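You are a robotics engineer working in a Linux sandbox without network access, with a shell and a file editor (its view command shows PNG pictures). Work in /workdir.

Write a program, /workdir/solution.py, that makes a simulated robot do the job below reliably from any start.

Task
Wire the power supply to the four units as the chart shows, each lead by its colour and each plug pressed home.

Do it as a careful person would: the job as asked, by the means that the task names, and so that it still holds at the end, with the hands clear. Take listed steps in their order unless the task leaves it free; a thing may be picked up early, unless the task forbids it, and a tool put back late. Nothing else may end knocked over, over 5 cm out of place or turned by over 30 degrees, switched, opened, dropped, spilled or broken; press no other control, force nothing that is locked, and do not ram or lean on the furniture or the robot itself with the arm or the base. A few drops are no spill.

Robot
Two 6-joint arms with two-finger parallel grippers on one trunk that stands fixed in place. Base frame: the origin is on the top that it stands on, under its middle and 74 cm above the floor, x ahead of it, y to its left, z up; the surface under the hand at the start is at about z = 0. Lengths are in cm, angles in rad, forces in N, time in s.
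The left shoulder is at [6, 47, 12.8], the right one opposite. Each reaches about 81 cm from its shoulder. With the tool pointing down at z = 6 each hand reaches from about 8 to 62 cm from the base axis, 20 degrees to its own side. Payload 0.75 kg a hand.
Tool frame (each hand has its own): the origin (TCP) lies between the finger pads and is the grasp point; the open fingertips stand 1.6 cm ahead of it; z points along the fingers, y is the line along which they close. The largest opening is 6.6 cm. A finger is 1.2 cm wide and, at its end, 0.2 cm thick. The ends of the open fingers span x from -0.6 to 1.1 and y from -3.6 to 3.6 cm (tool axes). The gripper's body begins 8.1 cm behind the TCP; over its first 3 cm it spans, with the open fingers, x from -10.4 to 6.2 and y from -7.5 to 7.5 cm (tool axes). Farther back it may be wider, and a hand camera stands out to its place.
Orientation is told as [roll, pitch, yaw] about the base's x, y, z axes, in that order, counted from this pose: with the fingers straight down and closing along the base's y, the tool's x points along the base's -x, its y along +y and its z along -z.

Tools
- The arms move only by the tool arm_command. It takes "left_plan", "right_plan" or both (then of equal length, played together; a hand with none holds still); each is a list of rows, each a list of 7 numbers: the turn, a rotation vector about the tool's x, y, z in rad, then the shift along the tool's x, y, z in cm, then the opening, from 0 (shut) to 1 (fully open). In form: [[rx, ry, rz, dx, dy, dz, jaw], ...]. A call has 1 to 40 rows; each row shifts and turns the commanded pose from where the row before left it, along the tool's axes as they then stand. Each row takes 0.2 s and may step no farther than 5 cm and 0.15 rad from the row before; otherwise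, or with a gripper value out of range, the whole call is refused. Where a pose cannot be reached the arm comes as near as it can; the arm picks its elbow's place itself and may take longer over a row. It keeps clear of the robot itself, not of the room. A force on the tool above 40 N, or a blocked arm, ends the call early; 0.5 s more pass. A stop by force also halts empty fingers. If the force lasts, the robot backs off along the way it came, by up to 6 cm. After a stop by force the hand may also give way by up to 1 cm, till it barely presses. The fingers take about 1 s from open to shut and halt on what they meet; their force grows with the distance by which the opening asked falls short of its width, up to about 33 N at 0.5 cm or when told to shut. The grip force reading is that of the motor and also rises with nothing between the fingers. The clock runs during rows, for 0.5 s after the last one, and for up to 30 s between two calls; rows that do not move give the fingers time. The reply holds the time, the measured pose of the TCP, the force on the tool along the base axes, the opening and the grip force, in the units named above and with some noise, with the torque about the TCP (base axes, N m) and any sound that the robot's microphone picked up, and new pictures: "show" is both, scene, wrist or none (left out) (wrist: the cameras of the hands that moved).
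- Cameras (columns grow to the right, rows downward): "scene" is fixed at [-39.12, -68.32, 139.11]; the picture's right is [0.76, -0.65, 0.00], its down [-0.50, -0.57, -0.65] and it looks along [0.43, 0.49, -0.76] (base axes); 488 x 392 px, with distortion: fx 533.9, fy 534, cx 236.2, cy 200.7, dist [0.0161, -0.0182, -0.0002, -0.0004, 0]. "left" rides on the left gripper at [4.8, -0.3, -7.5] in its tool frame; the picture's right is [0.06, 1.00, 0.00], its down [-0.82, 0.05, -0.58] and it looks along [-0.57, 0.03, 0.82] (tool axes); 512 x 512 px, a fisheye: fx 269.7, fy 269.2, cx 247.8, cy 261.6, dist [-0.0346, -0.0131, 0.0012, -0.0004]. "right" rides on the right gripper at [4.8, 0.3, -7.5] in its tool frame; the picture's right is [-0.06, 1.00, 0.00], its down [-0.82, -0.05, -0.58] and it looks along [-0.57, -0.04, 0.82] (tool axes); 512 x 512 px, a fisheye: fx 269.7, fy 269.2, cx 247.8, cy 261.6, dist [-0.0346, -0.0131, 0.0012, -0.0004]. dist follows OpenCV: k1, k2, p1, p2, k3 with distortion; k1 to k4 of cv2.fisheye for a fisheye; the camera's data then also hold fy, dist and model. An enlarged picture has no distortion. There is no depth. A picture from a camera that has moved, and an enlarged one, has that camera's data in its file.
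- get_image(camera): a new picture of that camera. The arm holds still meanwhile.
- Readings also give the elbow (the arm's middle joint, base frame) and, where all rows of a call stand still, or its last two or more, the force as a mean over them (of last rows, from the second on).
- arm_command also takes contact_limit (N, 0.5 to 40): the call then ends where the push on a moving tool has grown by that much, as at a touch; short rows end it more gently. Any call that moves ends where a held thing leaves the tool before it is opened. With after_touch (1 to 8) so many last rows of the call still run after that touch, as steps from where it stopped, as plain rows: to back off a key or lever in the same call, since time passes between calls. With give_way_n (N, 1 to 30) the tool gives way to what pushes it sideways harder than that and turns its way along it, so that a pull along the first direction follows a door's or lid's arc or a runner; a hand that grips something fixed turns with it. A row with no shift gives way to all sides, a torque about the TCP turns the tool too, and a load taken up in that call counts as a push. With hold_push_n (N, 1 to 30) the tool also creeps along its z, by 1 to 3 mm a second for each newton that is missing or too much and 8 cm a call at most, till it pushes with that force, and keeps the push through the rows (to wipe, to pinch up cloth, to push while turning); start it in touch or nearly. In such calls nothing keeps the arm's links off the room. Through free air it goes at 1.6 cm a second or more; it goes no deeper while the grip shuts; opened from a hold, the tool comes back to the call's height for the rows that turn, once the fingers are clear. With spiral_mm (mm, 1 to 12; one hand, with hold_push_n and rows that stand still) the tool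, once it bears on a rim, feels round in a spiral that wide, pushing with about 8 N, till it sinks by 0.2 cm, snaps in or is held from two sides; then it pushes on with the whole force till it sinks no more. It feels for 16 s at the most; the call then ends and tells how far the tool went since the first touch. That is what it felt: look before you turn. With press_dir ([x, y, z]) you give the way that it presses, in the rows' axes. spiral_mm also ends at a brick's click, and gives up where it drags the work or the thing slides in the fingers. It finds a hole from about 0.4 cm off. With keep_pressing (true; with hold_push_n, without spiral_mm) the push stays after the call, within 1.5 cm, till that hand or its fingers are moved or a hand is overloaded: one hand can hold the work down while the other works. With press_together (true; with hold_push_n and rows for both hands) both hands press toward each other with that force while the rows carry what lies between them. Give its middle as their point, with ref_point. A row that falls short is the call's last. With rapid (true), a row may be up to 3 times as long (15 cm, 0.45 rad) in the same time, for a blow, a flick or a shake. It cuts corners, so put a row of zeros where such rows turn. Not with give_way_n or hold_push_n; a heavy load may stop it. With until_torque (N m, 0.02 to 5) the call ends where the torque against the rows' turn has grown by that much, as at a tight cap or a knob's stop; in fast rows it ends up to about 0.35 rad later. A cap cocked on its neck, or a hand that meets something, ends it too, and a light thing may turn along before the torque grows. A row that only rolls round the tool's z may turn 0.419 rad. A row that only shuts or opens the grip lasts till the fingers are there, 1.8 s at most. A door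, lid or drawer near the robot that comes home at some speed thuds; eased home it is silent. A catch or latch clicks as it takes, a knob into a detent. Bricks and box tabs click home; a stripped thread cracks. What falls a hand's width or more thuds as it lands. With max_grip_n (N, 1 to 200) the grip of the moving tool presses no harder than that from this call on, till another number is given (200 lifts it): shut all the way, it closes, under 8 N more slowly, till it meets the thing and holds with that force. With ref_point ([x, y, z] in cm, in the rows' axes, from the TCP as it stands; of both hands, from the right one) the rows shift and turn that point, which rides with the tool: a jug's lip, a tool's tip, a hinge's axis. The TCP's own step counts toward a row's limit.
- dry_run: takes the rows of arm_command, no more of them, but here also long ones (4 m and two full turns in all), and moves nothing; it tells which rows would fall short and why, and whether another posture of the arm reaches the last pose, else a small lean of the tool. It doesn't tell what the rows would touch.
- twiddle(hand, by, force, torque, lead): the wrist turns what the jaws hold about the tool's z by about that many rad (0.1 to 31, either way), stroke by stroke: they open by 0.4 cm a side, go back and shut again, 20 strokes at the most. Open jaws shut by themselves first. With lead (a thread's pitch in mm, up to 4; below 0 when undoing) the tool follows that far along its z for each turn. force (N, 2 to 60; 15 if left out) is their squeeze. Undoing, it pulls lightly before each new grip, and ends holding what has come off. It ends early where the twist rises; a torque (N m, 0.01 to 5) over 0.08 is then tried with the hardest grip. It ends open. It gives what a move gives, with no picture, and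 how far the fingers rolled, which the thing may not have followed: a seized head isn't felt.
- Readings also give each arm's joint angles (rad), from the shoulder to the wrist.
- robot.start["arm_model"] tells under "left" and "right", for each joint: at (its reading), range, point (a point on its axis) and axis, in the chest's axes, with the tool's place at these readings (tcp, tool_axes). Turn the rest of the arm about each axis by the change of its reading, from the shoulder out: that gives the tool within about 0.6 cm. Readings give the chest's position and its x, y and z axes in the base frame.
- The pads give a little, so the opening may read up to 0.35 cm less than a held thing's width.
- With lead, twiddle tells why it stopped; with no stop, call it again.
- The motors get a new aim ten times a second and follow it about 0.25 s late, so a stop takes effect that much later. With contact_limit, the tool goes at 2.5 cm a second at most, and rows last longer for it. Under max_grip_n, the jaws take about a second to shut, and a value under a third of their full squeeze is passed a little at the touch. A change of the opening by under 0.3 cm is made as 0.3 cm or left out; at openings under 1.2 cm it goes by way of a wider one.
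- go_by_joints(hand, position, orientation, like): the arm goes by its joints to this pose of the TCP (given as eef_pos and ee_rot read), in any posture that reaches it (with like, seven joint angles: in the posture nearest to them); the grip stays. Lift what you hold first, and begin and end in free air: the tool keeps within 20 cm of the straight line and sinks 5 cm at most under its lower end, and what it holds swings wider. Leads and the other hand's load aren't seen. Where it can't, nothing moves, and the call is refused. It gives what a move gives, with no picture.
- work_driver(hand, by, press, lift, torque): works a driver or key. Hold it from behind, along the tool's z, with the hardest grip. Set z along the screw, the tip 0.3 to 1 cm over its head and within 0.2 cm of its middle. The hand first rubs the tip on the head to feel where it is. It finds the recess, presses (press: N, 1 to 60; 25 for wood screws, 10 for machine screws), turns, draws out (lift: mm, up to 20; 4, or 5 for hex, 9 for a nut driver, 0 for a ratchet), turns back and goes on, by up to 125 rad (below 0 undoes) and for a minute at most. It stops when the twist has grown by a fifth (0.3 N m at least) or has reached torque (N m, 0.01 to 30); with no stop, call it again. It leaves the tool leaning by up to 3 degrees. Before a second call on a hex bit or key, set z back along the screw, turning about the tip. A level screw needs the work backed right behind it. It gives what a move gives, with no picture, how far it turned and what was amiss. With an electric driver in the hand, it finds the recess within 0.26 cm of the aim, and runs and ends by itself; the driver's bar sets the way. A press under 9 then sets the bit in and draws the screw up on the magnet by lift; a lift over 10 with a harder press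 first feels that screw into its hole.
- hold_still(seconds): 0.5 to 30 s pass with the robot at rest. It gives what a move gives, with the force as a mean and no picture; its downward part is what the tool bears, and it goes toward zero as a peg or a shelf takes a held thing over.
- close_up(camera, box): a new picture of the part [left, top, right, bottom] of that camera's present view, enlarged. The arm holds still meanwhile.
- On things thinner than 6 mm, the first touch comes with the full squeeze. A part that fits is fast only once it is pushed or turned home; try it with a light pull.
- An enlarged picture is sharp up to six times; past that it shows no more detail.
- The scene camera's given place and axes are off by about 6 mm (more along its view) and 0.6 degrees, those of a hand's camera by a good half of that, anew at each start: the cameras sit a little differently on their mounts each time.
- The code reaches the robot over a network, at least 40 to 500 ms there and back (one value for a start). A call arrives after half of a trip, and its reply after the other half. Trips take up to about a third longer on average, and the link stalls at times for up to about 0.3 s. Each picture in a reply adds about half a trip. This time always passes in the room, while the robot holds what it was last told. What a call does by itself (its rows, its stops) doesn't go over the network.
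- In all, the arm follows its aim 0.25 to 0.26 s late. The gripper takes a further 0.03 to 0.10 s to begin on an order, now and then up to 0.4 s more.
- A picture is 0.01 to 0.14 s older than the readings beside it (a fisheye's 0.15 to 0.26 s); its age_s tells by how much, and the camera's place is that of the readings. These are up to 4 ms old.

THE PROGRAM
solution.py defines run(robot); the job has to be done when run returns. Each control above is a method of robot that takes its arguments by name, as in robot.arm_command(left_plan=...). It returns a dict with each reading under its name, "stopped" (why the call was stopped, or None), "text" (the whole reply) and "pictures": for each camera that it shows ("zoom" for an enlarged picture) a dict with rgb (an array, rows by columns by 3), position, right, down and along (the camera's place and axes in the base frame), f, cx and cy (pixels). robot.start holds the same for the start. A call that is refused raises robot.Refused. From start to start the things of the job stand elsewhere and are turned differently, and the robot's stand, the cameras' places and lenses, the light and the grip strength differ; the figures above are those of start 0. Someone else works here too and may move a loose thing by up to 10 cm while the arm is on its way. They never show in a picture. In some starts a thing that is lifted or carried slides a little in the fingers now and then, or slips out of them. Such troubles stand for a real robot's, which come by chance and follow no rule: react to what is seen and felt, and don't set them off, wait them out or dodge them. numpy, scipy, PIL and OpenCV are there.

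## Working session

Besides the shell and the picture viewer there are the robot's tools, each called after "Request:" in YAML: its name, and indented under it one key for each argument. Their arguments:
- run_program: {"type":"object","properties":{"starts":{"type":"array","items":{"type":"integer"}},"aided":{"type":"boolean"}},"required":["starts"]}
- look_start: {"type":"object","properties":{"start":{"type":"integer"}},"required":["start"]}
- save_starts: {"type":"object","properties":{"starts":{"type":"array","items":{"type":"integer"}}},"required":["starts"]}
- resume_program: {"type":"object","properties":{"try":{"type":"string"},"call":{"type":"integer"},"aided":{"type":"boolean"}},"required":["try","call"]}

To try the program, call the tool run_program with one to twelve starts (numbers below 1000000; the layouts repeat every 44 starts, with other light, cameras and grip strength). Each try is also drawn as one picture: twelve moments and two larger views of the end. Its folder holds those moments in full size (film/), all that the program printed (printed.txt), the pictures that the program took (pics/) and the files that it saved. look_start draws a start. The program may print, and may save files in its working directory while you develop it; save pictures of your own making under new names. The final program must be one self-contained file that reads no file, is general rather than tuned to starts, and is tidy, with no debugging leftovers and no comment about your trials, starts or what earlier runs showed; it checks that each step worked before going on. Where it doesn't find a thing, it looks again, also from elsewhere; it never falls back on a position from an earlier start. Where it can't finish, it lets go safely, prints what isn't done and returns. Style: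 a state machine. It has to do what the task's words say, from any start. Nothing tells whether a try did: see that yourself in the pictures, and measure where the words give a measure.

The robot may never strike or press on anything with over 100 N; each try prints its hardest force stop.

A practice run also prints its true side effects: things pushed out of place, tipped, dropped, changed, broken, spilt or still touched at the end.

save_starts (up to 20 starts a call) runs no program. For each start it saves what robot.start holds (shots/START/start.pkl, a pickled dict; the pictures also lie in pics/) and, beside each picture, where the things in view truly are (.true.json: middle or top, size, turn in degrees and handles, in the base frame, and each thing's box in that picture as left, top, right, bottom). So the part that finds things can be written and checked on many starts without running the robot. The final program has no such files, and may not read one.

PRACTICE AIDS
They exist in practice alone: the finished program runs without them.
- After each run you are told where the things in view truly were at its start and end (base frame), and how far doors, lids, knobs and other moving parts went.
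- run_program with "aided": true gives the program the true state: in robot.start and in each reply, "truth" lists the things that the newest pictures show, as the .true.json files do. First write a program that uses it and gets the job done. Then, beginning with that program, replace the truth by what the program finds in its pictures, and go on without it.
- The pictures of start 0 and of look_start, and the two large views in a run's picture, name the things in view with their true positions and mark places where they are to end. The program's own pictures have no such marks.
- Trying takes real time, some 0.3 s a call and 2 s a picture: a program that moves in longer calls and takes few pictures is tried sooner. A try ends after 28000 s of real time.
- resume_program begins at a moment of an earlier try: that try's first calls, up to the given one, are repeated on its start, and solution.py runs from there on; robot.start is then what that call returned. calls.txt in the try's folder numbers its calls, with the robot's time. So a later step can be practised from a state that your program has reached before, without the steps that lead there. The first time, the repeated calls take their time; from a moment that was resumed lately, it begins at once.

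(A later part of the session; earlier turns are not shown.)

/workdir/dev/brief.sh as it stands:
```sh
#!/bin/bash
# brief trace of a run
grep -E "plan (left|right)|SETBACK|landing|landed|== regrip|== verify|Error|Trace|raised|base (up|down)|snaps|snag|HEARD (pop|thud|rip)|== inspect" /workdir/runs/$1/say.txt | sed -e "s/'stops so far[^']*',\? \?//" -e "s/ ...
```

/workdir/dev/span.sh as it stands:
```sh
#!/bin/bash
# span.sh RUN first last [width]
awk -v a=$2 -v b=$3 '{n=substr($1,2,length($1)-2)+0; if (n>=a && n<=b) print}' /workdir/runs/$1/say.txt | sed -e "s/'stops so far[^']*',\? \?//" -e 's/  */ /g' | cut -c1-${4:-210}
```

Request:
run_program:
  starts: [72,91,93,94,95,97,101,103,104,89,96,151]
  aided: true

```text
start 72: the program ran to its end; ended at 1078 s after 662 calls; force stops 1, the hardest at 40 N; side effects: none; picture: runs/050_start72/film.png
truly, at the start (base frame, cm): red lead middle [28.6, -6.1, 0.3]; red plug middle [21.2, -0.8, 0.7], turned 67.0 degrees; red plug middle [19.6, -4.6, 0.7], turned 67.0 degrees; blue lead middle [53.3, 40.8, 0.3]; blue plug middle [47.2, 47.7, 0.7], turned 55.0 degrees; blue plug middle [44.9, 44.2, 0.7], turned 55.0 degrees; yellow lead middle [42.9, 38.3, 0.3]; yellow plug middle [34.0, 36.5, 0.7], turned 115.0 degrees; yellow plug middle [35.7, 32.7, 0.7], turned 115.0 degrees; green lead middle [41.6, -18.2, 0.3]; green plug middle [32.6, -16.9, 0.7], turned 95.0 degrees; green plug middle [32.9, -21.1, 0.7], turned 95.0 degrees; machine base middle [37.7, 13.2, 2.3], turned -96.0 degrees; wiring chart middle [59.6, 5.1, 13.3], turned -99.0 degrees; new temperature probe middle [31.6, -31.9, 2.8], turned -96.0 degrees; probe holder middle [31.6, -31.9, 1.2], turned -96.0 degrees
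truly, at the end (base frame, cm): red lead middle [41.0, 13.4, 10.6]; red plug middle [43.9, 22.4, 6.0], turned -68.0 degrees; red plug middle [33.2, 10.3, 6.0], turned 98.0 degrees; blue lead middle [38.2, 17.8, 13.8]; blue plug middle [43.3, 16.0, 6.0], turned -20.0 degrees; blue plug middle [34.6, 23.4, 6.0], turned 90.0 degrees; yellow lead middle [39.0, 9.5, 7.7]; yellow plug middle [42.6, 9.4, 6.0], turned -103.0 degrees; yellow plug middle [32.6, 3.8, 6.0], turned -50.0 degrees; green lead middle [34.8, 9.9, 8.1]; green plug middle [41.9, 2.8, 6.0], turned 104.0 degrees; green plug middle [33.9, 16.9, 6.0], turned -172.0 degrees; head cover middle [27.5, -51.8, 6.7], turned -96.0 degrees; new temperature probe middle [31.6, -31.9, 2.8], turned -96.0 degrees; probe holder middle [31.6, -31.9, 1.2], turned -96.0 degrees; steamer head leaflet middle [59.2, -55.4, 13.3], turned -96.0 degrees
CARRY: the green plug cannot be seated as it is held
CARRY: the green plug cannot be seated as it is held
CARRY: the green plug cannot be seated as it is held
CARRY: the green plug cannot be seated as it is held
PRESS: the right arm was stopped

start 91: the program ran to its end; ended at 865 s after 667 calls; force stops 4, the hardest at 40 N; side effects: none; picture: runs/050_start91/film.png
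truly, at the start (base frame, cm): red lead middle [28.4, 6.7, 0.3]; red plug middle [19.4, 7.8, 0.7], turned 96.0 degrees; red plug middle [19.8, 3.6, 0.7], turned 96.0 degrees; blue lead middle [32.3, 46.7, 0.3]; blue plug middle [24.0, 43.0, 0.7], turned 127.0 degrees; blue plug middle [26.5, 39.7, 0.7], turned 127.0 degrees; yellow lead middle [24.5, 26.6, 0.3]; yellow plug middle [15.7, 24.1, 0.7], turned 119.0 degrees; yellow plug middle [17.8, 20.5, 0.7], turned 119.0 degrees; green lead middle [32.6, -8.4, 0.3]; green plug middle [23.6, -6.9, 0.7], turned 94.0 degrees; green plug middle [23.8, -11.1, 0.7], turned 94.0 degrees; machine base middle [37.1, 12.5, 2.3], turned -90.0 degrees; wiring chart middle [60.5, 19.7, 13.3], turned -87.0 degrees; new temperature probe middle [35.3, -33.0, 2.8], turned -90.0 degrees; probe holder middle [35.3, -33.0, 1.2], turned -90.0 degrees
truly, at the end (base frame, cm): red lead middle [39.4, 15.0, 12.0]; red plug middle [42.3, 22.4, 6.0], turned -156.0 degrees; red plug middle [32.9, 9.2, 6.0], turned -66.0 degrees; blue lead middle [35.2, 16.7, 7.5]; blue plug middle [42.3, 15.8, 6.0], turned 77.0 degrees; blue plug middle [33.0, 22.4, 6.0], turned -55.0 degrees; yellow lead middle [37.7, 3.6, 12.3]; yellow plug middle [32.9, 2.6, 6.0], turned -43.0 degrees; yellow plug middle [42.3, 9.1, 6.0], turned -2.0 degrees; green lead middle [38.3, 10.4, 8.9]; green plug middle [32.9, 15.8, 6.0], turned 65.0 degrees; green plug middle [42.2, 2.6, 6.0], turned -169.0 degrees; head cover middle [33.1, -53.2, 6.7], turned -90.0 degrees; new temperature probe middle [35.3, -33.0, 2.8], turned -90.0 degrees; probe holder middle [35.3, -33.0, 1.2], turned -90.0 degrees; scrap tray middle [26.5, -73.9, 1.1], turned -90.0 degrees
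PICK: the blue plug is not where it was
PRESS: the right arm was stopped
FREE_CORD: the left arm was stopped
PRESS: the left arm was stopped
PRESS: the left arm was stopped
Not done: socket BRUSH has no plug that is seen to be home.

start 93: the program ran to its end; ended at 708 s after 526 calls; force stops 0; side effects: none; picture: runs/050_start93/film.png
truly, at the start (base frame, cm): red lead middle [25.1, -0.5, 0.3]; red plug middle [16.0, 0.1, 0.7], turned 99.0 degrees; red plug middle [16.7, -4.1, 0.7], turned 99.0 degrees; blue lead middle [32.4, 45.5, 0.3]; blue plug middle [23.3, 46.5, 0.7], turned 98.0 degrees; blue plug middle [23.9, 42.3, 0.7], turned 98.0 degrees; yellow lead middle [37.6, 33.2, 0.3]; yellow plug middle [28.8, 35.5, 0.7], turned 89.0 degrees; yellow plug middle [28.7, 31.3, 0.7], turned 89.0 degrees; green lead middle [38.9, -16.1, 0.3]; green plug middle [29.8, -15.2, 0.7], turned 98.0 degrees; green plug middle [30.3, -19.4, 0.7], turned 98.0 degrees; machine base middle [33.9, 13.6, 2.3], turned -89.0 degrees; wiring chart middle [57.4, 7.6, 13.3], turned -89.0 degrees; new temperature probe middle [33.0, -31.9, 2.8], turned -89.0 degrees; probe holder middle [33.0, -31.9, 1.2], turned -89.0 degrees
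truly, at the end (base frame, cm): red lead middle [30.9, 18.5, 7.9]; red plug middle [29.8, 10.2, 6.0], turned -164.0 degrees; red plug middle [39.0, 23.5, 6.0], turned -3.0 degrees; blue lead middle [34.1, 18.8, 14.2]; blue plug middle [39.1, 16.9, 6.0], turned -55.0 degrees; blue plug middle [29.6, 23.3, 6.0], turned 96.0 degrees; yellow lead middle [32.1, 8.5, 9.4]; yellow plug middle [29.9, 3.6, 6.0], turned -70.0 degrees; yellow plug middle [39.2, 10.3, 6.0], turned -2.0 degrees; green lead middle [32.8, 9.9, 10.5]; green plug middle [29.6, 16.8, 6.0], turned 95.0 degrees; green plug middle [39.3, 3.7, 6.0], turned -159.0 degrees; head cover middle [31.2, -52.1, 6.7], turned -89.0 degrees; new temperature probe middle [33.0, -31.9, 2.8], turned -89.0 degrees; probe holder middle [33.0, -31.9, 1.2], turned -89.0 degrees; steamer head leaflet middle [63.1, -52.0, 13.3], turned -89.0 degrees
PICK: the green plug keeps moving away

start 94: the program ran to its end; ended at 656 s after 394 calls; force stops 0; side effects: none; picture: runs/050_start94/film.png
truly, at the start (base frame, cm): red lead middle [44.5, 1.3, 0.3]; red plug middle [35.9, 0.7, 0.7], turned 115.0 degrees; red plug middle [37.6, -3.1, 0.7], turned 115.0 degrees; blue lead middle [42.0, 45.3, 0.5]; blue plug middle [32.8, 44.7, 0.7], turned 105.0 degrees; blue plug middle [34.1, 40.7, 0.6], turned 109.0 degrees; yellow lead middle [33.7, 44.4, 0.3]; yellow plug middle [24.6, 43.4, 0.7], turned 110.0 degrees; yellow plug middle [26.1, 39.4, 0.7], turned 110.0 degrees; green lead middle [26.6, -8.2, 0.3]; green plug middle [20.0, -1.8, 0.7], turned 59.0 degrees; green plug middle [17.9, -5.4, 0.7], turned 59.0 degrees; head cover middle [33.8, -45.7, 6.7], turned -86.0 degrees; new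 temperature probe middle [34.6, -25.4, 2.8], turned -86.0 degrees; steamer head leaflet middle [65.7, -44.0, 13.3], turned -86.0 degrees; probe holder middle [34.6, -25.4, 1.2], turned -86.0 degrees
truly, at the end (base frame, cm): red lead middle [30.5, 24.3, 9.3]; red plug middle [37.7, 30.3, 6.0], turned -95.0 degrees; red plug middle [29.2, 16.5, 6.0], turned -56.0 degrees; blue lead middle [35.9, 26.6, 11.2]; blue plug middle [38.2, 23.7, 6.0], turned -46.0 degrees; blue plug middle [28.4, 29.7, 6.0], turned 102.0 degrees; yellow lead middle [36.5, 12.2, 11.1]; yellow plug middle [29.6, 9.9, 6.0], turned -71.0 degrees; yellow plug middle [38.6, 17.1, 6.0], turned 3.0 degrees; green lead middle [34.7, 17.8, 8.6]; green plug middle [28.8, 23.1, 6.0], turned -53.0 degrees; green plug middle [39.0, 10.5, 6.0], turned 175.0 degrees; head cover middle [33.8, -45.7, 6.7], turned -86.0 degrees; new temperature probe middle [34.6, -25.4, 2.8], turned -86.0 degrees; probe holder middle [34.6, -25.4, 1.2], turned -86.0 degrees; machine base middle [33.2, 20.1, 2.3], turned -86.0 degrees

start 95: the program ran to its end; ended at 742 s after 573 calls; force stops 0; side effects: none; picture: runs/050_start95/film.png
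truly, at the start (base frame, cm): red lead middle [43.7, 1.3, 0.3]; red plug middle [35.5, 3.0, 0.7], turned 97.0 degrees; red plug middle [36.0, -1.1, 0.7], turned 97.0 degrees; blue lead middle [41.4, 50.6, 0.3]; blue plug middle [32.8, 53.7, 0.7], turned 83.0 degrees; blue plug middle [32.3, 49.6, 0.7], turned 83.0 degrees; yellow lead middle [21.6, 36.2, 0.3]; yellow plug middle [13.0, 33.7, 0.7], turned 114.0 degrees; yellow plug middle [14.7, 29.9, 0.7], turned 114.0 degrees; green lead middle [35.3, -12.0, 0.3]; green plug middle [26.6, -9.1, 0.7], turned 85.0 degrees; green plug middle [26.2, -13.2, 0.7], turned 85.0 degrees; head cover middle [27.6, -45.7, 6.7], turned -89.0 degrees; steamer head leaflet middle [59.5, -45.2, 13.3], turned -89.0 degrees; new temperature probe middle [29.1, -25.4, 2.8], turned -89.0 degrees; probe holder middle [29.1, -25.4, 1.2], turned -89.0 degrees
truly, at the end (base frame, cm): red lead middle [31.5, 21.6, 13.0]; red plug middle [34.4, 30.1, 6.0], turned -76.0 degrees; red plug middle [25.3, 16.8, 6.0], turned 74.0 degrees; blue lead middle [30.9, 27.3, 14.3]; blue plug middle [34.5, 23.5, 6.0], turned -105.0 degrees; blue plug middle [24.9, 29.9, 6.0], turned 97.0 degrees; yellow lead middle [30.0, 14.3, 13.6]; yellow plug middle [34.6, 17.0, 6.1], turned 19.0 degrees; yellow plug middle [25.4, 10.1, 6.0], turned -99.0 degrees; green lead middle [31.3, 18.5, 12.5]; green plug middle [34.9, 10.3, 6.0], turned -149.0 degrees; green plug middle [25.1, 23.3, 6.0], turned -58.0 degrees; head cover middle [27.6, -45.7, 6.7], turned -89.0 degrees; new temperature probe middle [29.1, -25.4, 2.8], turned -89.0 degrees; probe holder middle [29.1, -25.4, 1.2], turned -89.0 degrees; steamer head leaflet middle [59.5, -45.2, 13.3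], turned -89.0 degrees
RAISE_BASE: the right arm was stopped
PICK: the blue plug is not where it was

start 97: the program ran to its end; ended at 851 s after 657 calls; force stops 3, the hardest at 40 N; side effects: none; picture: runs/050_start97/film.png
truly, at the start (base frame, cm): red lead middle [44.3, -6.5, 0.3]; red plug middle [37.9, -3.4, 0.7], turned 81.0 degrees; red plug middle [37.2, -7.5, 0.7], turned 81.0 degrees; blue lead middle [37.0, 47.6, 0.3]; blue plug middle [28.0, 49.1, 0.7], turned 94.0 degrees; blue plug middle [28.2, 44.9, 0.7], turned 94.0 degrees; yellow lead middle [40.4, 37.9, 0.3]; yellow plug middle [31.5, 40.0, 0.7], turned 90.0 degrees; yellow plug middle [31.5, 35.8, 0.7], turned 90.0 degrees; green lead middle [23.7, -8.0, 0.3]; green plug middle [14.8, -10.2, 0.7], turned 117.0 degrees; green plug middle [16.7, -13.9, 0.7], turned 117.0 degrees; machine base middle [36.5, 14.2, 2.3], turned -94.0 degrees; new temperature probe middle [32.0, -31.1, 2.8], turned -94.0 degrees; wiring chart middle [60.3, 10.4, 13.3], turned -102.0 degrees; probe holder middle [32.0, -31.1, 1.2], turned -94.0 degrees
truly, at the end (base frame, cm): red lead middle [37.7, 17.3, 11.1]; red plug middle [30.9, 10.7, 6.0], turned 100.0 degrees; red plug middle [42.1, 22.4, 6.0], turned -29.0 degrees; blue lead middle [39.6, 22.0, 8.1]; blue plug middle [32.8, 23.7, 6.0], turned 81.0 degrees; blue plug middle [41.1, 15.9, 6.0], turned 9.0 degrees; yellow lead middle [37.2, 5.0, 11.4]; yellow plug middle [30.0, 4.1, 6.0], turned -65.0 degrees; yellow plug middle [40.2, 9.3, 6.0], turned -4.0 degrees; green lead middle [36.8, 11.0, 9.2]; green plug middle [31.8, 17.2, 6.0], turned -69.0 degrees; green plug middle [39.2, 2.8, 6.0], turned -171.0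 degrees; head cover middle [28.7, -51.1, 6.7], turned -94.0 degrees; new temperature probe middle [32.0, -31.1, 2.8], turned -94.0 degrees; probe holder middle [32.0, -31.1, 1.2], turned -94.0 degrees; steamer head leaflet middle [60.5, -53.5, 13.3], turned -94.0 degrees
CARRY: the left arm was stopped
INSERT: socket D is not to be seen
RELAY: the right arm was stopped
RELAY: the right arm was stopped
PRESS: the left arm was stopped
CARRY: the left arm was stopped

start 101: the program ran to its end; ended at 713 s after 460 calls; force stops 0; side effects: none; picture: runs/050_start101/film.png
truly, at the start (base frame, cm): red lead middle [41.5, -7.6, 0.3]; red plug middle [32.6, -9.6, 0.7], turned 116.0 degrees; red plug middle [34.4, -13.4, 0.7], turned 116.0 degrees; blue lead middle [52.0, 36.5, 0.3]; blue plug middle [42.8, 36.1, 0.7], turned 106.0 degrees; blue plug middle [44.0, 32.1, 0.7], turned 106.0 degrees; yellow lead middle [37.9, 25.7, 0.3]; yellow plug middle [32.3, 33.0, 0.7], turned 51.0 degrees; yellow plug middle [29.7, 29.7, 0.7], turned 51.0 degrees; green lead middle [38.4, -26.4, 0.3]; green plug middle [30.8, -21.4, 0.7], turned 70.0 degrees; green plug middle [29.3, -25.3, 0.7], turned 70.0 degrees; machine base middle [38.7, 7.4, 2.3], turned -96.0 degrees; wiring chart middle [62.5, -1.1, 13.3], turned -100.0 degrees; new temperature probe middle [32.4, -37.7, 2.8], turned -96.0 degrees; probe holder middle [32.4, -37.7, 1.2], turned -96.0 degrees
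truly, at the end (base frame, cm): red lead middle [40.9, 9.8, 7.9]; red plug middle [44.9, 16.7, 6.0], turned -61.0 degrees; red plug middle [34.4, 4.4, 6.0], turned -152.0 degrees; blue lead middle [42.9, 15.8, 11.7]; blue plug middle [35.6, 17.5, 6.0], turned -31.0 degrees; blue plug middle [44.3, 10.1, 6.0], turned 130.0 degrees; yellow lead middle [37.0, 3.5, 10.4]; yellow plug middle [43.7, 3.5, 6.0], turned 2.0 degrees; yellow plug middle [33.8, -2.2, 6.0], turned -155.0 degrees; green lead middle [38.6, 1.9, 10.6]; green plug middle [43.1, -3.0, 6.0], turned -158.0 degrees; green plug middle [35.0, 10.9, 6.0], turned 163.0 degrees; head cover middle [28.3, -57.5, 6.7], turned -96.0 degrees; new temperature probe middle [32.4, -37.7, 2.8], turned -96.0 degrees; probe holder middle [32.4, -37.7, 1.2], turned -96.0 degrees; steamer head leaflet middle [59.9, -61.2, 13.3], turned -96.0 degrees

start 103: the program ran to its end; ended at 808 s after 563 calls; force stops 0; side effects: none; picture: runs/050_start103/film.png
truly, at the start (base frame, cm): red lead middle [37.4, -15.4, 0.3]; red plug middle [31.6, -8.4, 0.7], turned 53.0 degrees; red plug middle [29.0, -11.8, 0.7], turned 53.0 degrees; blue lead middle [46.5, 44.8, 0.3]; blue plug middle [37.4, 43.8, 0.7], turned 110.0 degrees; blue plug middle [38.8, 39.9, 0.7], turned 110.0 degrees; yellow lead middle [41.3, 29.2, 0.3]; yellow plug middle [32.9, 32.7, 0.7], turned 81.0 degrees; yellow plug middle [32.2, 28.6, 0.7], turned 81.0 degrees; green lead middle [27.4, -15.7, 0.3]; green plug middle [18.6, -12.8, 0.7], turned 90.0 degrees; green plug middle [18.6, -16.9, 0.7], turned 90.0 degrees; machine base middle [34.9, 10.4, 2.3], turned -95.0 degrees; wiring chart middle [59.6, 0.1, 13.3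], turned -95.0 degrees; new temperature probe middle [29.7, -34.8, 2.8], turned -95.0 degrees; probe holder middle [29.7, -34.8, 1.2], turned -95.0 degrees
truly, at the end (base frame, cm): red lead middle [34.0, 13.9, 12.8]; red plug middle [40.9, 19.8, 6.0], turned -139.0 degrees; red plug middle [30.5, 7.5, 6.0], turned 90.0 degrees; blue lead middle [38.5, 19.8, 9.0]; blue plug middle [31.6, 20.6, 6.0], turned 106.0 degrees; blue plug middle [40.4, 13.3, 6.0], turned 18.0 degrees; yellow lead middle [37.4, 0.8, 7.8]; yellow plug middle [29.9, 0.9, 6.0], turned -42.0 degrees; yellow plug middle [39.8, 6.7, 6.0], turned -25.0 degrees; green lead middle [36.2, 7.1, 12.0]; green plug middle [31.0, 14.1, 6.0], turned -52.0 degrees; green plug middle [39.3, 0.2, 6.0], turned 86.0 degrees; head cover middle [26.1, -54.8, 6.7], turned -95.0 degrees; new temperature probe middle [29.7, -34.8, 2.8], turned -95.0 degrees; probe holder middle [29.7, -34.8, 1.2], turned -95.0 degrees; steamer head leaflet middle [57.8, -57.7, 13.3], turned -95.0 degrees
CARRY: the green plug cannot be seated as it is held
CARRY: the green plug cannot be seated as it is held
CARRY: the green plug cannot be seated as it is held
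PICK: the green plug keeps moving away

start 104: the program ran to its end; ended at 631 s after 435 calls; force stops 0; side effects: none; picture: runs/050_start104/film.png
truly, at the start (base frame, cm): red lead middle [44.5, -14.4, 0.3]; red plug middle [36.7, -9.5, 0.7], turned 71.0 degrees; red plug middle [35.4, -13.5, 0.7], turned 71.0 degrees; blue lead middle [40.1, 38.1, 0.3]; blue plug middle [32.2, 42.7, 0.7], turned 74.0 degrees; blue plug middle [31.0, 38.7, 0.7], turned 74.0 degrees; yellow lead middle [46.0, 33.3, 0.6]; yellow plug middle [38.6, 28.5, 0.6], turned -63.0 degrees; yellow plug middle [40.2, 27.2, 0.7], turned -38.0 degrees; green lead middle [46.6, -23.3, 0.3]; green plug middle [42.9, -14.7, 0.7], turned 60.0 degrees; green plug middle [40.8, -18.3, 0.7], turned 60.0 degrees; machine base middle [38.5, 11.0, 2.3], turned -96.0 degrees; wiring chart middle [61.0, -5.4, 13.3], turned -97.0 degrees; new temperature probe middle [32.1, -34.0, 2.8], turned -96.0 degrees; probe holder middle [32.1, -34.0, 1.2], turned -96.0 degrees
truly, at the end (base frame, cm): red lead middle [38.1, 13.5, 12.8]; red plug middle [44.7, 20.2, 6.0], turned -101.0 degrees; red plug middle [34.0, 8.2, 6.0], turned 89.0 degrees; blue lead middle [41.2, 19.3, 7.9]; blue plug middle [35.4, 21.3, 6.0], turned 94.0 degrees; blue plug middle [44.0, 13.8, 6.0], turned 23.0 degrees; yellow lead middle [37.0, 7.2, 12.2]; yellow plug middle [43.3, 7.2, 6.0], turned 114.0 degrees; yellow plug middle [33.3, 1.7, 6.0], turned 122.0 degrees; green lead middle [40.5, 9.3, 11.3]; green plug middle [42.5, 0.7, 6.0], turned -149.0 degrees; green plug middle [34.7, 14.8, 6.0], turned 158.0 degrees; head cover middle [27.9, -53.9, 6.7], turned -96.0 degrees; new temperature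 probe middle [32.1, -34.0, 2.8], turned -96.0 degrees; probe holder middle [32.1, -34.0, 1.2], turned -96.0 degrees; steamer head leaflet middle [59.6, -57.6, 13.3], turned -96.0 degrees

start 89: the program ran to its end; ended at 642 s after 492 calls; force stops 0; side effects: none; picture: runs/050_start89/film.png
truly, at the start (base frame, cm): red lead middle [42.6, -5.3, 0.3]; red plug middle [33.7, -3.2, 0.7], turned 90.0 degrees; red plug middle [33.7, -7.4, 0.7], turned 90.0 degrees; blue lead middle [16.4, 31.6, 0.8]; blue plug middle [11.5, 31.3, 0.7], turned 63.0 degrees; blue plug middle [9.6, 27.6, 0.7], turned 63.0 degrees; yellow lead middle [29.1, 38.9, 0.3]; yellow plug middle [19.9, 39.0, 0.7], turned 103.0 degrees; yellow plug middle [20.9, 34.9, 0.7], turned 103.0 degrees; green lead middle [35.9, -22.0, 0.3]; green plug middle [28.5, -16.6, 0.7], turned 67.0 degrees; green plug middle [26.9, -20.4, 0.7], turned 67.0 degrees; head cover middle [34.4, -51.9, 6.7], turned -84.0 degrees; new temperature probe middle [34.4, -31.6, 2.8], turned -84.0 degrees; probe holder middle [34.4, -31.6, 1.2], turned -84.0 degrees; steamer head leaflet middle [66.2, -49.0, 13.3], turned -84.0 degrees
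truly, at the end (base frame, cm): red lead middle [33.1, 16.0, 10.5]; red plug middle [35.4, 24.2, 6.0], turned -30.0 degrees; red plug middle [27.4, 10.1, 6.0], turned -71.0 degrees; blue lead middle [32.3, 22.6, 10.6]; blue plug middle [26.0, 23.2, 6.0], turned 101.0 degrees; blue plug middle [36.0, 17.6, 6.0], turned 35.0 degrees; yellow lead middle [33.3, 6.7, 11.8]; yellow plug middle [36.7, 11.1, 6.0], turned -161.0 degrees; yellow plug middle [28.1, 3.5, 6.0], turned -63.0 degrees; green lead middle [33.7, 12.0, 8.5]; green plug middle [26.7, 16.6, 6.0], turned -55.0 degrees; green plug middle [37.4, 4.5, 6.0], turned -118.0 degrees; head cover middle [34.4, -51.9, 6.7], turned -84.0 degrees; new temperature probe middle [34.4, -31.6, 2.8], turned -84.0 degrees; probe holder middle [34.4, -31.6, 1.2], turned -84.0 degrees; machine base middle [31.2, 13.8, 2.3], turned -84.0 degrees

start 96: the program ran to its end; ended at 951 s after 611 calls; force stops 0; side effects: none; picture: runs/050_start96/film.png
truly, at the start (base frame, cm): red lead middle [18.8, -7.0, 0.3]; red plug middle [10.2, -4.1, 0.7], turned 84.0 degrees; red plug middle [9.8, -8.2, 0.7], turned 84.0 degrees; blue lead middle [36.5, 41.9, 0.3]; blue plug middle [29.3, 45.6, 0.7], turned 59.0 degrees; blue plug middle [27.1, 42.1, 0.7], turned 59.0 degrees; yellow lead middle [17.3, 25.0, 0.3]; yellow plug middle [9.2, 29.4, 0.7], turned 75.0 degrees; yellow plug middle [8.2, 25.3, 0.7], turned 75.0 degrees; green lead middle [27.3, -14.0, 0.3]; green plug middle [18.4, -11.6, 0.7], turned 88.0 degrees; green plug middle [18.3, -15.8, 0.7], turned 88.0 degrees; head cover middle [29.4, -52.3, 6.7], turned -84.0 degrees; steamer head leaflet middle [61.2, -49.1, 13.3], turned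 -84.0 degrees; new temperature probe middle [29.2, -32.0, 2.8], turned -84.0 degrees; probe holder middle [29.2, -32.0, 1.2], turned -84.0 degrees
truly, at the end (base frame, cm): red lead middle [23.2, 17.6, 9.0]; red plug middle [21.7, 9.8, 6.0], turned -81.0 degrees; red plug middle [29.7, 24.0, 6.0], turned 60.0 degrees; blue lead middle [28.4, 22.3, 9.1]; blue plug middle [30.4, 17.3, 6.0], turned 99.0 degrees; blue plug middle [20.5, 22.9, 6.0], turned 107.0 degrees; yellow lead middle [26.5, 6.5, 6.9]; yellow plug middle [31.0, 10.7, 6.0], turned 117.0 degrees; yellow plug middle [22.3, 3.3, 6.0], turned -28.0 degrees; green lead middle [28.2, 12.0, 9.9]; green plug middle [31.7, 4.2, 6.0], turned -138.0 degrees; green plug middle [21.0, 16.4, 6.0], turned 166.0 degrees; head cover middle [29.4, -52.3, 6.7], turned -84.0 degrees; new temperature probe middle [29.2, -32.0, 2.8], turned -84.0 degrees; probe holder middle [29.2, -32.0, 1.2], turned -84.0 degrees; wiring chart middle [50.3, 20.5, 13.3], turned -78.0 degrees
PICK: the blue plug is not where it was
PICK: the blue plug lies too close to something
FIND_PLUGS: the left arm was stopped
INSERT: the red plug has turned too far in the fingers

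start 151: the program ran to its end; ended at 801 s after 497 calls; force stops 0; side effects: none; picture: runs/050_start151/film.png
truly, at the start (base frame, cm): red lead middle [26.9, 2.1, 0.3]; red plug middle [19.6, 7.6, 0.7], turned 66.0 degrees; red plug middle [17.9, 3.7, 0.7], turned 66.0 degrees; blue lead middle [27.2, 36.7, 0.3]; blue plug middle [20.2, 42.6, 0.7], turned 63.0 degrees; blue plug middle [18.3, 38.9, 0.7], turned 63.0 degrees; yellow lead middle [24.3, 26.3, 0.3]; yellow plug middle [16.4, 24.8, 0.7], turned 95.0 degrees; yellow plug middle [16.8, 20.7, 0.7], turned 95.0 degrees; green lead middle [40.5, -17.4, 0.3]; green plug middle [32.1, -13.8, 0.7], turned 80.0 degrees; green plug middle [31.4, -17.9, 0.7], turned 80.0 degrees; machine base middle [36.8, 13.5, 2.3], turned -88.0 degrees; new temperature probe middle [37.2, -32.0, 2.8], turned -88.0 degrees; probe holder middle [37.2, -32.0, 1.2], turned -88.0 degrees; wiring chart middle [62.8, 8.9, 13.3], turned -92.0 degrees
truly, at the end (base frame, cm): red lead middle [39.4, 15.8, 7.8]; red plug middle [41.7, 23.6, 6.0], turned -63.0 degrees; red plug middle [32.8, 10.1, 6.0], turned -173.0 degrees; blue lead middle [37.1, 19.2, 14.3]; blue plug middle [42.0, 17.0, 6.0], turned -66.0 degrees; blue plug middle [32.3, 23.2, 6.0], turned 96.0 degrees; yellow lead middle [41.3, 6.1, 9.9]; yellow plug middle [42.2, 10.4, 6.0], turned 1.0 degrees; yellow plug middle [33.1, 3.5, 6.0], turned -160.0 degrees; green lead middle [39.2, 11.7, 12.5]; green plug middle [42.5, 3.8, 6.0], turned -175.0 degrees; green plug middle [32.5, 16.7, 6.0], turned -42.0 degrees; head cover middle [36.1, -52.3, 6.7], turned -88.0 degrees; new temperature probe middle [37.2, -32.0, 2.8], turned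 -88.0 degrees; probe holder middle [37.2, -32.0, 1.2], turned -88.0 degrees; scrap tray middle [30.4, -73.3, 1.1], turned -88.0 degrees
CARRY: the blue plug cannot be seated as it is held
CARRY: the right arm was stopped
```

```bash
cd /workdir && cp -r src tmp/src_050 && python dev/t_final.py 050_ 2>&1 | tail -30; dev/brief.sh 050_start97 170
```

```text
106 [ 0 14 84  2  1  0  1  3  1]
6.15 0_start97 190 blue left 7 None t2  [-0.03 0.05 -1.46] F [-10.4 1.5 28.9] 1.15
6.07 0_start95 190 yellow left 2 1 t2  [-0.08 0.15 -1.25] F [-10.2 5.8 20.5] 1.15
[36] plan left 52 cost 5.9 yellow [31.48 36.06 0.46] HEATER 
[48] HEARD thud
[49] !! SETBACK carry the left arm was stopped []
[57] plan left 52 cost 6.4 yellow [31.76 39.49 0.76] HEATER 
[71] landing [15.9 10.71 0.64] cs -150 bearing 160
[72] landed TRUE [31.7, 4.8, 9.2] y-61 t2 [15.9, 10.0, 1.2] y52 t64
[95] plan left 52 cost 3.4 yellow [16. 10.16 1.08] C 
[134] plan left 52 cost 5.3 blue [27.56 49.56 0.55] PUMP 
[148] landing [41.32 39.5 0.64] cs 10 bearing 60
[149] landed TRUE [33.1, 24.6, 9.7] y95 t4 [44.0, 42.4, 1.1] y-20 t70
[193] == inspect blue t=251 wall=614
[196] == regrip blue t=253 wall=619
[222] plan left 52 cost 5.7 blue [43.49 42.89 0.34] B 
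[262] plan left 52 cost 11.7 green [15.09 -9.97 0.68] BRUSH 
[277] landing [16.5 12.37 0.64] cs -150 bearing -160
[278] landed TRUE [32.5, 17.8, 9.4] y-66 t3 [14.1, 10.5, 1.1] y107 t65
[301] plan right 58 cost 4.8 green [14.29 10.69 0.98] D 
[349] snag [-0. -1.33 3.7 ] [40.75 3.31 6.23] [1.6 0.1 2.1]
[351] snag [-0. -1.33 3.7 ] [40.76 3.3 6.23] [2.6 0.9 0.6]
[353] snag [-0. -1.33 3.7 ] [40.76 3.3 6.23] [2.2 1.4 0.7]
[353] !! SETBACK insert socket D is not to be seen ["stopped in row 1 (right hand): the force on the tool changed by as much as was asked; the commanded pose now lies on 
[358] !! SETBACK relay the right arm was stopped []
[363] !! SETBACK relay the right arm was stopped []
[368] == inspect green t=479 wall=1391
[380] == regrip green t=493 wall=1411
[410] == inspect green t=522 wall=1483
[426] plan right 58 cost 4.3 green [38.79 -0.35 5.97] D 
[507] plan right -90 cost 18.4 red [37.3 -7.12 0.59] (array([ 32.68, -16.31, 0.64]), -45) 
[531] plan left 44 cost 14.2 red [ 32.78 -16.54 0.59] LAMP 
[544] HEARD thud
[545] !! SETBACK carry the left arm was stopped []
[559] plan left 52 cost 13.6 red [25.52 -8.65 0.88] LAMP 
[575] landing [17.78 21.91 0.64] cs 20 bearing 140
[576] landed TRUE [30.8, 10.8, 9.3] y100 t6 [24.9, 12.5, 2.0] y111 t35
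[604] plan left 58 cost 6.5 red [24.7 12.63 2.23] A 
[652] == verify red t=839 wall=2320
[656] == verify red t=845 wall=2329
[657] wall 2335
```

```bash
cd /workdir && dev/span.sh 050_start97 318 430 210
```

```text
[318] look right marks 8 tool [41.26 2.91 8.67] resid [-0.08 -0.03 -0.1 ]
[319] held [0.04 0.02 1.29] ax[0.89 0. 0.46] s0.97 change 0.27 world [41.26 3.98 7.94] ax[-0. -0.09 -1. ] s0.97 tip [ 0.23 -0.69 1.16] TRUE [32.5, 17.8, 6.0] y-66 t1 [41.3, 3.5, 8.0] y-167 t7
[320] nudge [-0.16 0.42 -0.34] tip [ 0.2 -0.05 0.88] F [-6.1 -5.8 2.7] 1.15
[321] nudge [-0.15 0.04 -0.36] tip [0.06 0.29 0.82] F [0.2 0.4 3.1] 1.15
[322] nudge [-0.05 -0.22 -0.43] tip [-0.13 0.19 0.47] F [0.1 0.5 3.1] 1.15
[323] nudge [ 0.1 -0.14 -0.16] tip [-0.12 0.16 0.26] F [-1. 0. 4.9] 1.15
[324] nudge [ 0.09 -0.12 -0.05] tip [-0.11 0.15 0.26] F [0.1 0.7 4. ] 1.15
[325] nudge [ 0.08 -0.11 -0.05] tip [ 0.05 -0.03 0.1 ] F [0.1 1.2 3.7] 1.15
[325] bear 13.0 [41.04 3.34 7.47]
[326] nudge [-0.2 -0.21 -1.23] tip [-0.01 -0.03 0. ] F [ 1. -0.1 7.7] 1.15
[327] nudge [-0.12 -0.16 -1. ] tip [-0.03 -0.02 -0.01] F [-3.3 -2.3 14.2] 1.15
[327] pecked 0.01
[328] relax [] [41.03 3.34 7.43] [1.6 2.7 5.4]
[330] nudge [0.02 0.23 0.54] tip [-0.1 -0.34 0. ] F [ 1.5 1.7 -2.4] 1.15
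[331] nudge [0.07 0.26 0.3 ] tip [-0.06 -0.26 0.12] F [-1.3 -2.1 -1.1] 1.15
[332] nudge [0.05 0.2 0.1 ] tip [-0.09 0.04 0.41] F [-5.1 -6. 0. ] 1.15
[333] nudge [ 0.07 -0.03 -0.12] tip [-0.02 0.08 0.52] F [-6.4 -5.9 -0.3] 1.15
[334] nudge [ 0.01 -0.06 -0.24] tip [-0.01 0.08 0.52] F [-5.8 -5.4 2.9] 1.15
[335] nudge [ 0.01 -0.06 -0.24] tip [0.08 0.12 0.6 ] F [-0.8 -1.2 2.7] 1.15
[335] bear 13.0 [41.04 3.62 7.46]
[336] nudge [-0.21 -0.32 -1.25] tip [-0.05 -0.09 -0.04] F [2.4 3.7 5.4] 1.15
[337] nudge [-0.11 -0.17 -1.24] tip [-0.06 -0.06 -0.27] F [-3. -1. 10.1] 1.15
[338] nudge [-0.02 -0.09 -0.55] tip [-0.05 -0.05 -0.31] F [-4.9 -5.6 16.3] 1.15
[338] pecked 0.31
[338] == press green t=443 wall=1226
[338] bear 23.0 [41.04 3.62 7.46]
[339] nudge [-0.13 -0.23 -1.23] tip [-0.06 -0.06 -0.42] F [-2.1 -3.7 21.2] 1.15
[340] nudge [-0.07 -0.11 -0.57] tip [-0.07 -0.05 -0.46] F [-8.7 -7.6 21.6] 1.15
[341] nudge [-0.08 0.29 -0.57] tip [-0.04 0.04 -0.62] F [-14.5 -15.8 26.8] 1.15
[342] nudge [-0.08 -0.91 -0.57] tip [-0.06 -0.02 -0.68] F [ 4.9 6.7 24.8] 1.15
[343] nudge [-0.08 0.99 -0.57] tip [-0.09 0.09 -1.35] F [-14.3 -17.2 30.2] 1.17
[344] relax [] [41.02 3.76 6.15] [-2.3 -3.3 8.3]
[345] look right marks 0 tool [41.02 3.76 6.15] resid [-0. 0. 0.]
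[345] cord at mouth 180 1
[346] inhand [ 0.32 -0.08 0.85] ax[ 0.81 -0.08 0.58] s0.79 angle 54 change 0.45 TRUE [32.5, 17.8, 6.0] y-66 t0 [41.0, 4.1, 6.3] y-169 t4
[346] held [ 0.32 -0.08 0.85] ax[ 0.81 -0.08 0.58] s0.79 change 0.45 world [41.09 4.32 5.43] ax[ 0.07 0.07 -0.99] s0.79 tip [ 0.18 0.01 -1.43] TRUE [32.5, 17.8, 6.0] y-66 t0 [41.0, 4.1, 6.3] y-169 t4
[347] nudge [0. 0. 4.43] tip [-0.09 -0.87 -1.28] F [ 9.6 12.9 -20. ] 1.15
[347] == insert green t=454 wall=1281
[348] look right marks 0 tool [40.79 3.32 6.24] resid [ 0. 0. -0.]
[349] snag [-0. -1.33 3.7 ] [40.75 3.31 6.23] [1.6 0.1 2.1]
[350] look right marks 0 tool [40.75 3.31 6.23] resid [-0. 0. -0.]
[351] snag [-0. -1.33 3.7 ] [40.76 3.3 6.23] [2.6 0.9 0.6]
[352] look right marks 0 tool [40.76 3.3 6.23] resid [ 0. 0. -0.]
[353] snag [-0. -1.33 3.7 ] [40.76 3.3 6.23] [2.2 1.4 0.7]
[353] !! SETBACK insert socket D is not to be seen ["stopped in row 1 (right hand): the force on the tool changed by as much as was asked; the commanded pose now lies on the row's line, as far along as the tool
[353] == recover green t=459 wall=1301
[354] relax ["stopped in row 3 (right hand): the force on the tool changed by as much as was asked; the commanded pose now lies on the row's line, as far along as the tool got"] [40.75 3.3 6.23] [1.4 0.8 0.7]
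[355] == relay green t=461 wall=1310
[358] !! SETBACK relay the right arm was stopped []
[358] == recover green t=466 wall=1333
[359] relax ["stopped in row 1 (right hand): the force on the tool changed by as much as was asked; the commanded pose now lies on the row's line, as far along as the tool got"] [40.22 2.8 6.43] [-0.4 0.3 -0.9]
[360] == relay green t=468 wall=1341
[363] !! SETBACK relay the right arm was stopped []
[363] == recover green t=472 wall=1364
[364] feel [-0. -0. -0.] [39.87 2.58 7.69] [ 2.7 3.3 -6.5]
[365] relax ["stopped in row 2 (right hand): the force on the tool changed by as much as was asked; the commanded pose now lies on the row's line, as far along as the tool got"] [39.9 2.6 7.75] [-1.3 -0.5 0. ]
[366] grip 2.6 2.56 [39.78 2.6 7.74]
[368] feel [0. 0. 4.] [40.45 -0.41 13.47] [ 2.1 2.2 -6.5]
[368] == choose_lead green t=479 wall=1391
[368] == inspect green t=479 wall=1391
[369] look right marks 9 tool [40.47 -0.4 13.47] resid [ 0.03 -0.16 0.04]
[370] seated BRUSH [31.61 17.78 5.92] ax[ 0.08 -0.23 -0.97] s0.96 gap 0.02 dist 30 TRUE [31.8, 17.2, 6.0] y-70 t0 [38.7, -0.8, 6.0] y-154 t9
[370] cord at mouth 45 1
[375] look left marks 18 tool [28.31 25.92 18.35] resid [-0.17 -0.09 0.03]
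[376] seated BRUSH [32.03 17.55 5.7 ] ax[-0.02 0.05 -1. ] s0.97 gap -0.24 dist 25 TRUE [31.8, 17.2, 6.0] y-70 t0 [38.7, -0.8, 6.0] y-154 t9
[376] == free_cord green t=487 wall=1403
[378] look left marks 15 tool [29.12 23.26 16.12] resid [-0.09 -0.03 -0.19]
[380] look left marks 20 tool [30.86 15.26 17.85] resid [-0.13 0.03 -0.14]
[380] == regrip green t=493 wall=1411
[382] look left marks 19 tool [25.91 19.73 13.67] resid [-0. 0.05 0.05]
[383] seated BRUSH [31.87 17.52 5.85] ax[-0.05 0.02 -1. ] s0.97 gap -0.09 dist 18 TRUE [31.8, 17.2, 6.0] y-70 t0 [38.7, -0.8, 6.0] y-154 t9
[385] look left marks 19 tool [28.39 18.92 11.21] resid [ 0. -0.07 0.07]
[386] seated BRUSH [31.86 17.7 5.89] ax[ 0. -0. -1.] s0.97 gap -0.06 dist 15 TRUE [31.8, 17.2, 6.0] y-70 t0 [38.7, -0.8, 6.0] y-154 t9
[390] look left marks 17 tool [31.08 17.91 9.14] resid [-0.03 0.01 0.03]
[391] seated BRUSH [31.84 17.59 5.94] ax[-0.02 0.01 -1. ] s0.97 gap -0.00 dist 11 TRUE [31.8, 17.2, 6.0] y-70 t0 [38.7, -0.8, 6.0] y-154 t9
[394] grip 0.0 0.58 [31.29 17.76 9.1 ]
[394] == press green t=506 wall=1434
[394] bear 23.0 [31.24 17.81 10.03]
[395] nudge [-0.23 0.26 -0.6 ] tip [ 0.05 -0.09 -0.93] F [ 1.3 -0.2 3.1] 0.58
[396] nudge [-0.22 0.28 -0.6 ] tip [-0.02 -0.05 -0.92] F [ 4.2 -1.3 9.6] 0.58
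[397] nudge [-0.17 0.25 -0.6 ] tip [-0.02 -0.02 -0.92] F [ 4.8 -0.9 12.9] 0.58
[398] nudge [-0.17 0.24 -0.6 ] tip [-0.02 0.02 -0.94] F [ 1. -0.8 18.7] 0.58
[399] nudge [-0.11 0.17 -0.39] tip [-0.04 -0.01 -0.95] F [ 0.8 0.4 22.4] 0.58
[400] nudge [-0.09 0.1 -0.28] tip [-0.03 -0.04 -0.98] F [ 2.2 -3.1 25.9] 0.58
[401] nudge [ 0.29 -0.03 -0.28] tip [-0.02 -0.06 -1.04] F [-3.5 7.8 29.2] 0.58
[402] nudge [-0.84 0.37 -0.26] tip [-0.06 -0.11 -1.04] F [ 8.4 -6.2 28.6] 0.6
[404] relax ["stopped in row 1 (left hand): the force on the tool changed by as much as was asked; the commanded pose now lies on the row's line, as far along as the tool got"] [31.3 17.72 9.02] [ 1.8 -0.2 2.6]
[405] look left marks 16 tool [31.3 17.72 9.02] resid [-0.05 -0.01 0.03]
[406] held [2.06 0.04 2.21] ax[0.78 0.01 0.63] s0.97 change 0.17 world [31.73 17.57 6.03] ax[ 0.01 -0. -1. ] s0.97 tip [ 0.02 -0.02 -0.87] TRUE [31.8, 17.2, 6.0] y-70 t1 [38.7, -0.9, 6.0] y-154 t8
[406] == release green t=516 wall=1472
[407] relax ["stopped in row 2 (left hand): the force on the tool changed by as much as was asked; the commanded pose now lies on the row's line, as far along as the tool got"] [31.32 17.73 9.02] [1. 1. 1.1]
[408] grip 2.6 2.59 [31.19 17.68 8.98]
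[410] feel [0. 0. 2.] [28.24 19.18 13.32] [ 1.9 -1.5 -6.9]
[410] == choose_lead green t=522 wall=1483
[410] == inspect green t=522 wall=1483
[411] look left marks 19 tool [28.24 19.18 13.32] resid [-0.05 -0. 0.02]
[412] seated BRUSH [31.85 17.63 5.96] ax[-0.05 -0.01 -1. ] s0.97 gap 0.01 dist 16 TRUE [31.8, 17.2, 6.0] y-70 t2 [38.7, -0.9, 6.0] y-154 t8
[415] look left marks 18 tool [23.96 13.71 17.93] resid [-0.13 -0.01 -0.03]
[416] seated BRUSH [31.83 17.63 6.13] ax[-0.05 -0.04 -1. ] s0.97 gap 0.19 dist 24 TRUE [31.8, 17.2, 6.0] y-70 t2 [38.7, -0.9, 6.0] y-154 t8
[418] look left marks 14 tool [37.74 28.69 14.65] resid [ 0. 0.01 -0.03]
[419] seated BRUSH [31.72 17.57 5.98] ax[ 0.02 0.04 -1. ] s0.97 gap 0.04 dist 25 TRUE [31.8, 17.2, 6.0] y-70 t2 [38.7, -0.9, 6.0] y-154 t8
[421] look left marks 16 tool [27.63 25.41 18. ] resid [0. 0.02 0.02]
[422] seated BRUSH [31.76 17.64 6.06] ax[-0.01 -0.02 -1. ] s0.97 gap 0.11 dist 25 TRUE [31.8, 17.2, 6.0] y-70 t2 [38.7, -0.9, 6.0] y-154 t8
[422] == choose_lead green t=537 wall=1509
[422] == find_plugs green t=537 wall=1509
[424] look left marks 10 tool [40.12 9.27 11.49] resid [-0. -0.02 -0.14]
[426] look left marks 8 tool [32.46 2.39 10.75] resid [ 0.03 0. -0.13]
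[426] note red ['[38.08 -2.91 0.56] ax[-0.99 0.13 -0.1 ] s0.95', '[37.4 -7.01 0.69] ax[-0.99 0.14 -0.01] s0.92'] 2 TRUE [37.9, -3.4, 0.7] y81 t90 [37.2, -7.5, 0.7] y81 t90
[426] note green ['[38.79 -0.35 5.97] ax[ 0.11 -0.15 -0.98] s0.82'] 1 TRUE [31.8, 17.2, 6.0] y-70 t2 [38.7, -0.9, 6.0] y-154 t8
[426] == make_plan green t=546 wall=1525
[426] plan right 58 cost 4.3 green [38.79 -0.35 5.97] D 
[426] == pick green t=546 wall=1525
[430] loose [38.77 -0.59 6. ] ax[-0. -0.1 -0.99] s0.95 inhand [-0.44 -0.2 7.53] F 0.9 TRUE [31.8, 17.2, 6.0] y-70 t2 [38.7, -0.9, 6.0] y-154 t8
```

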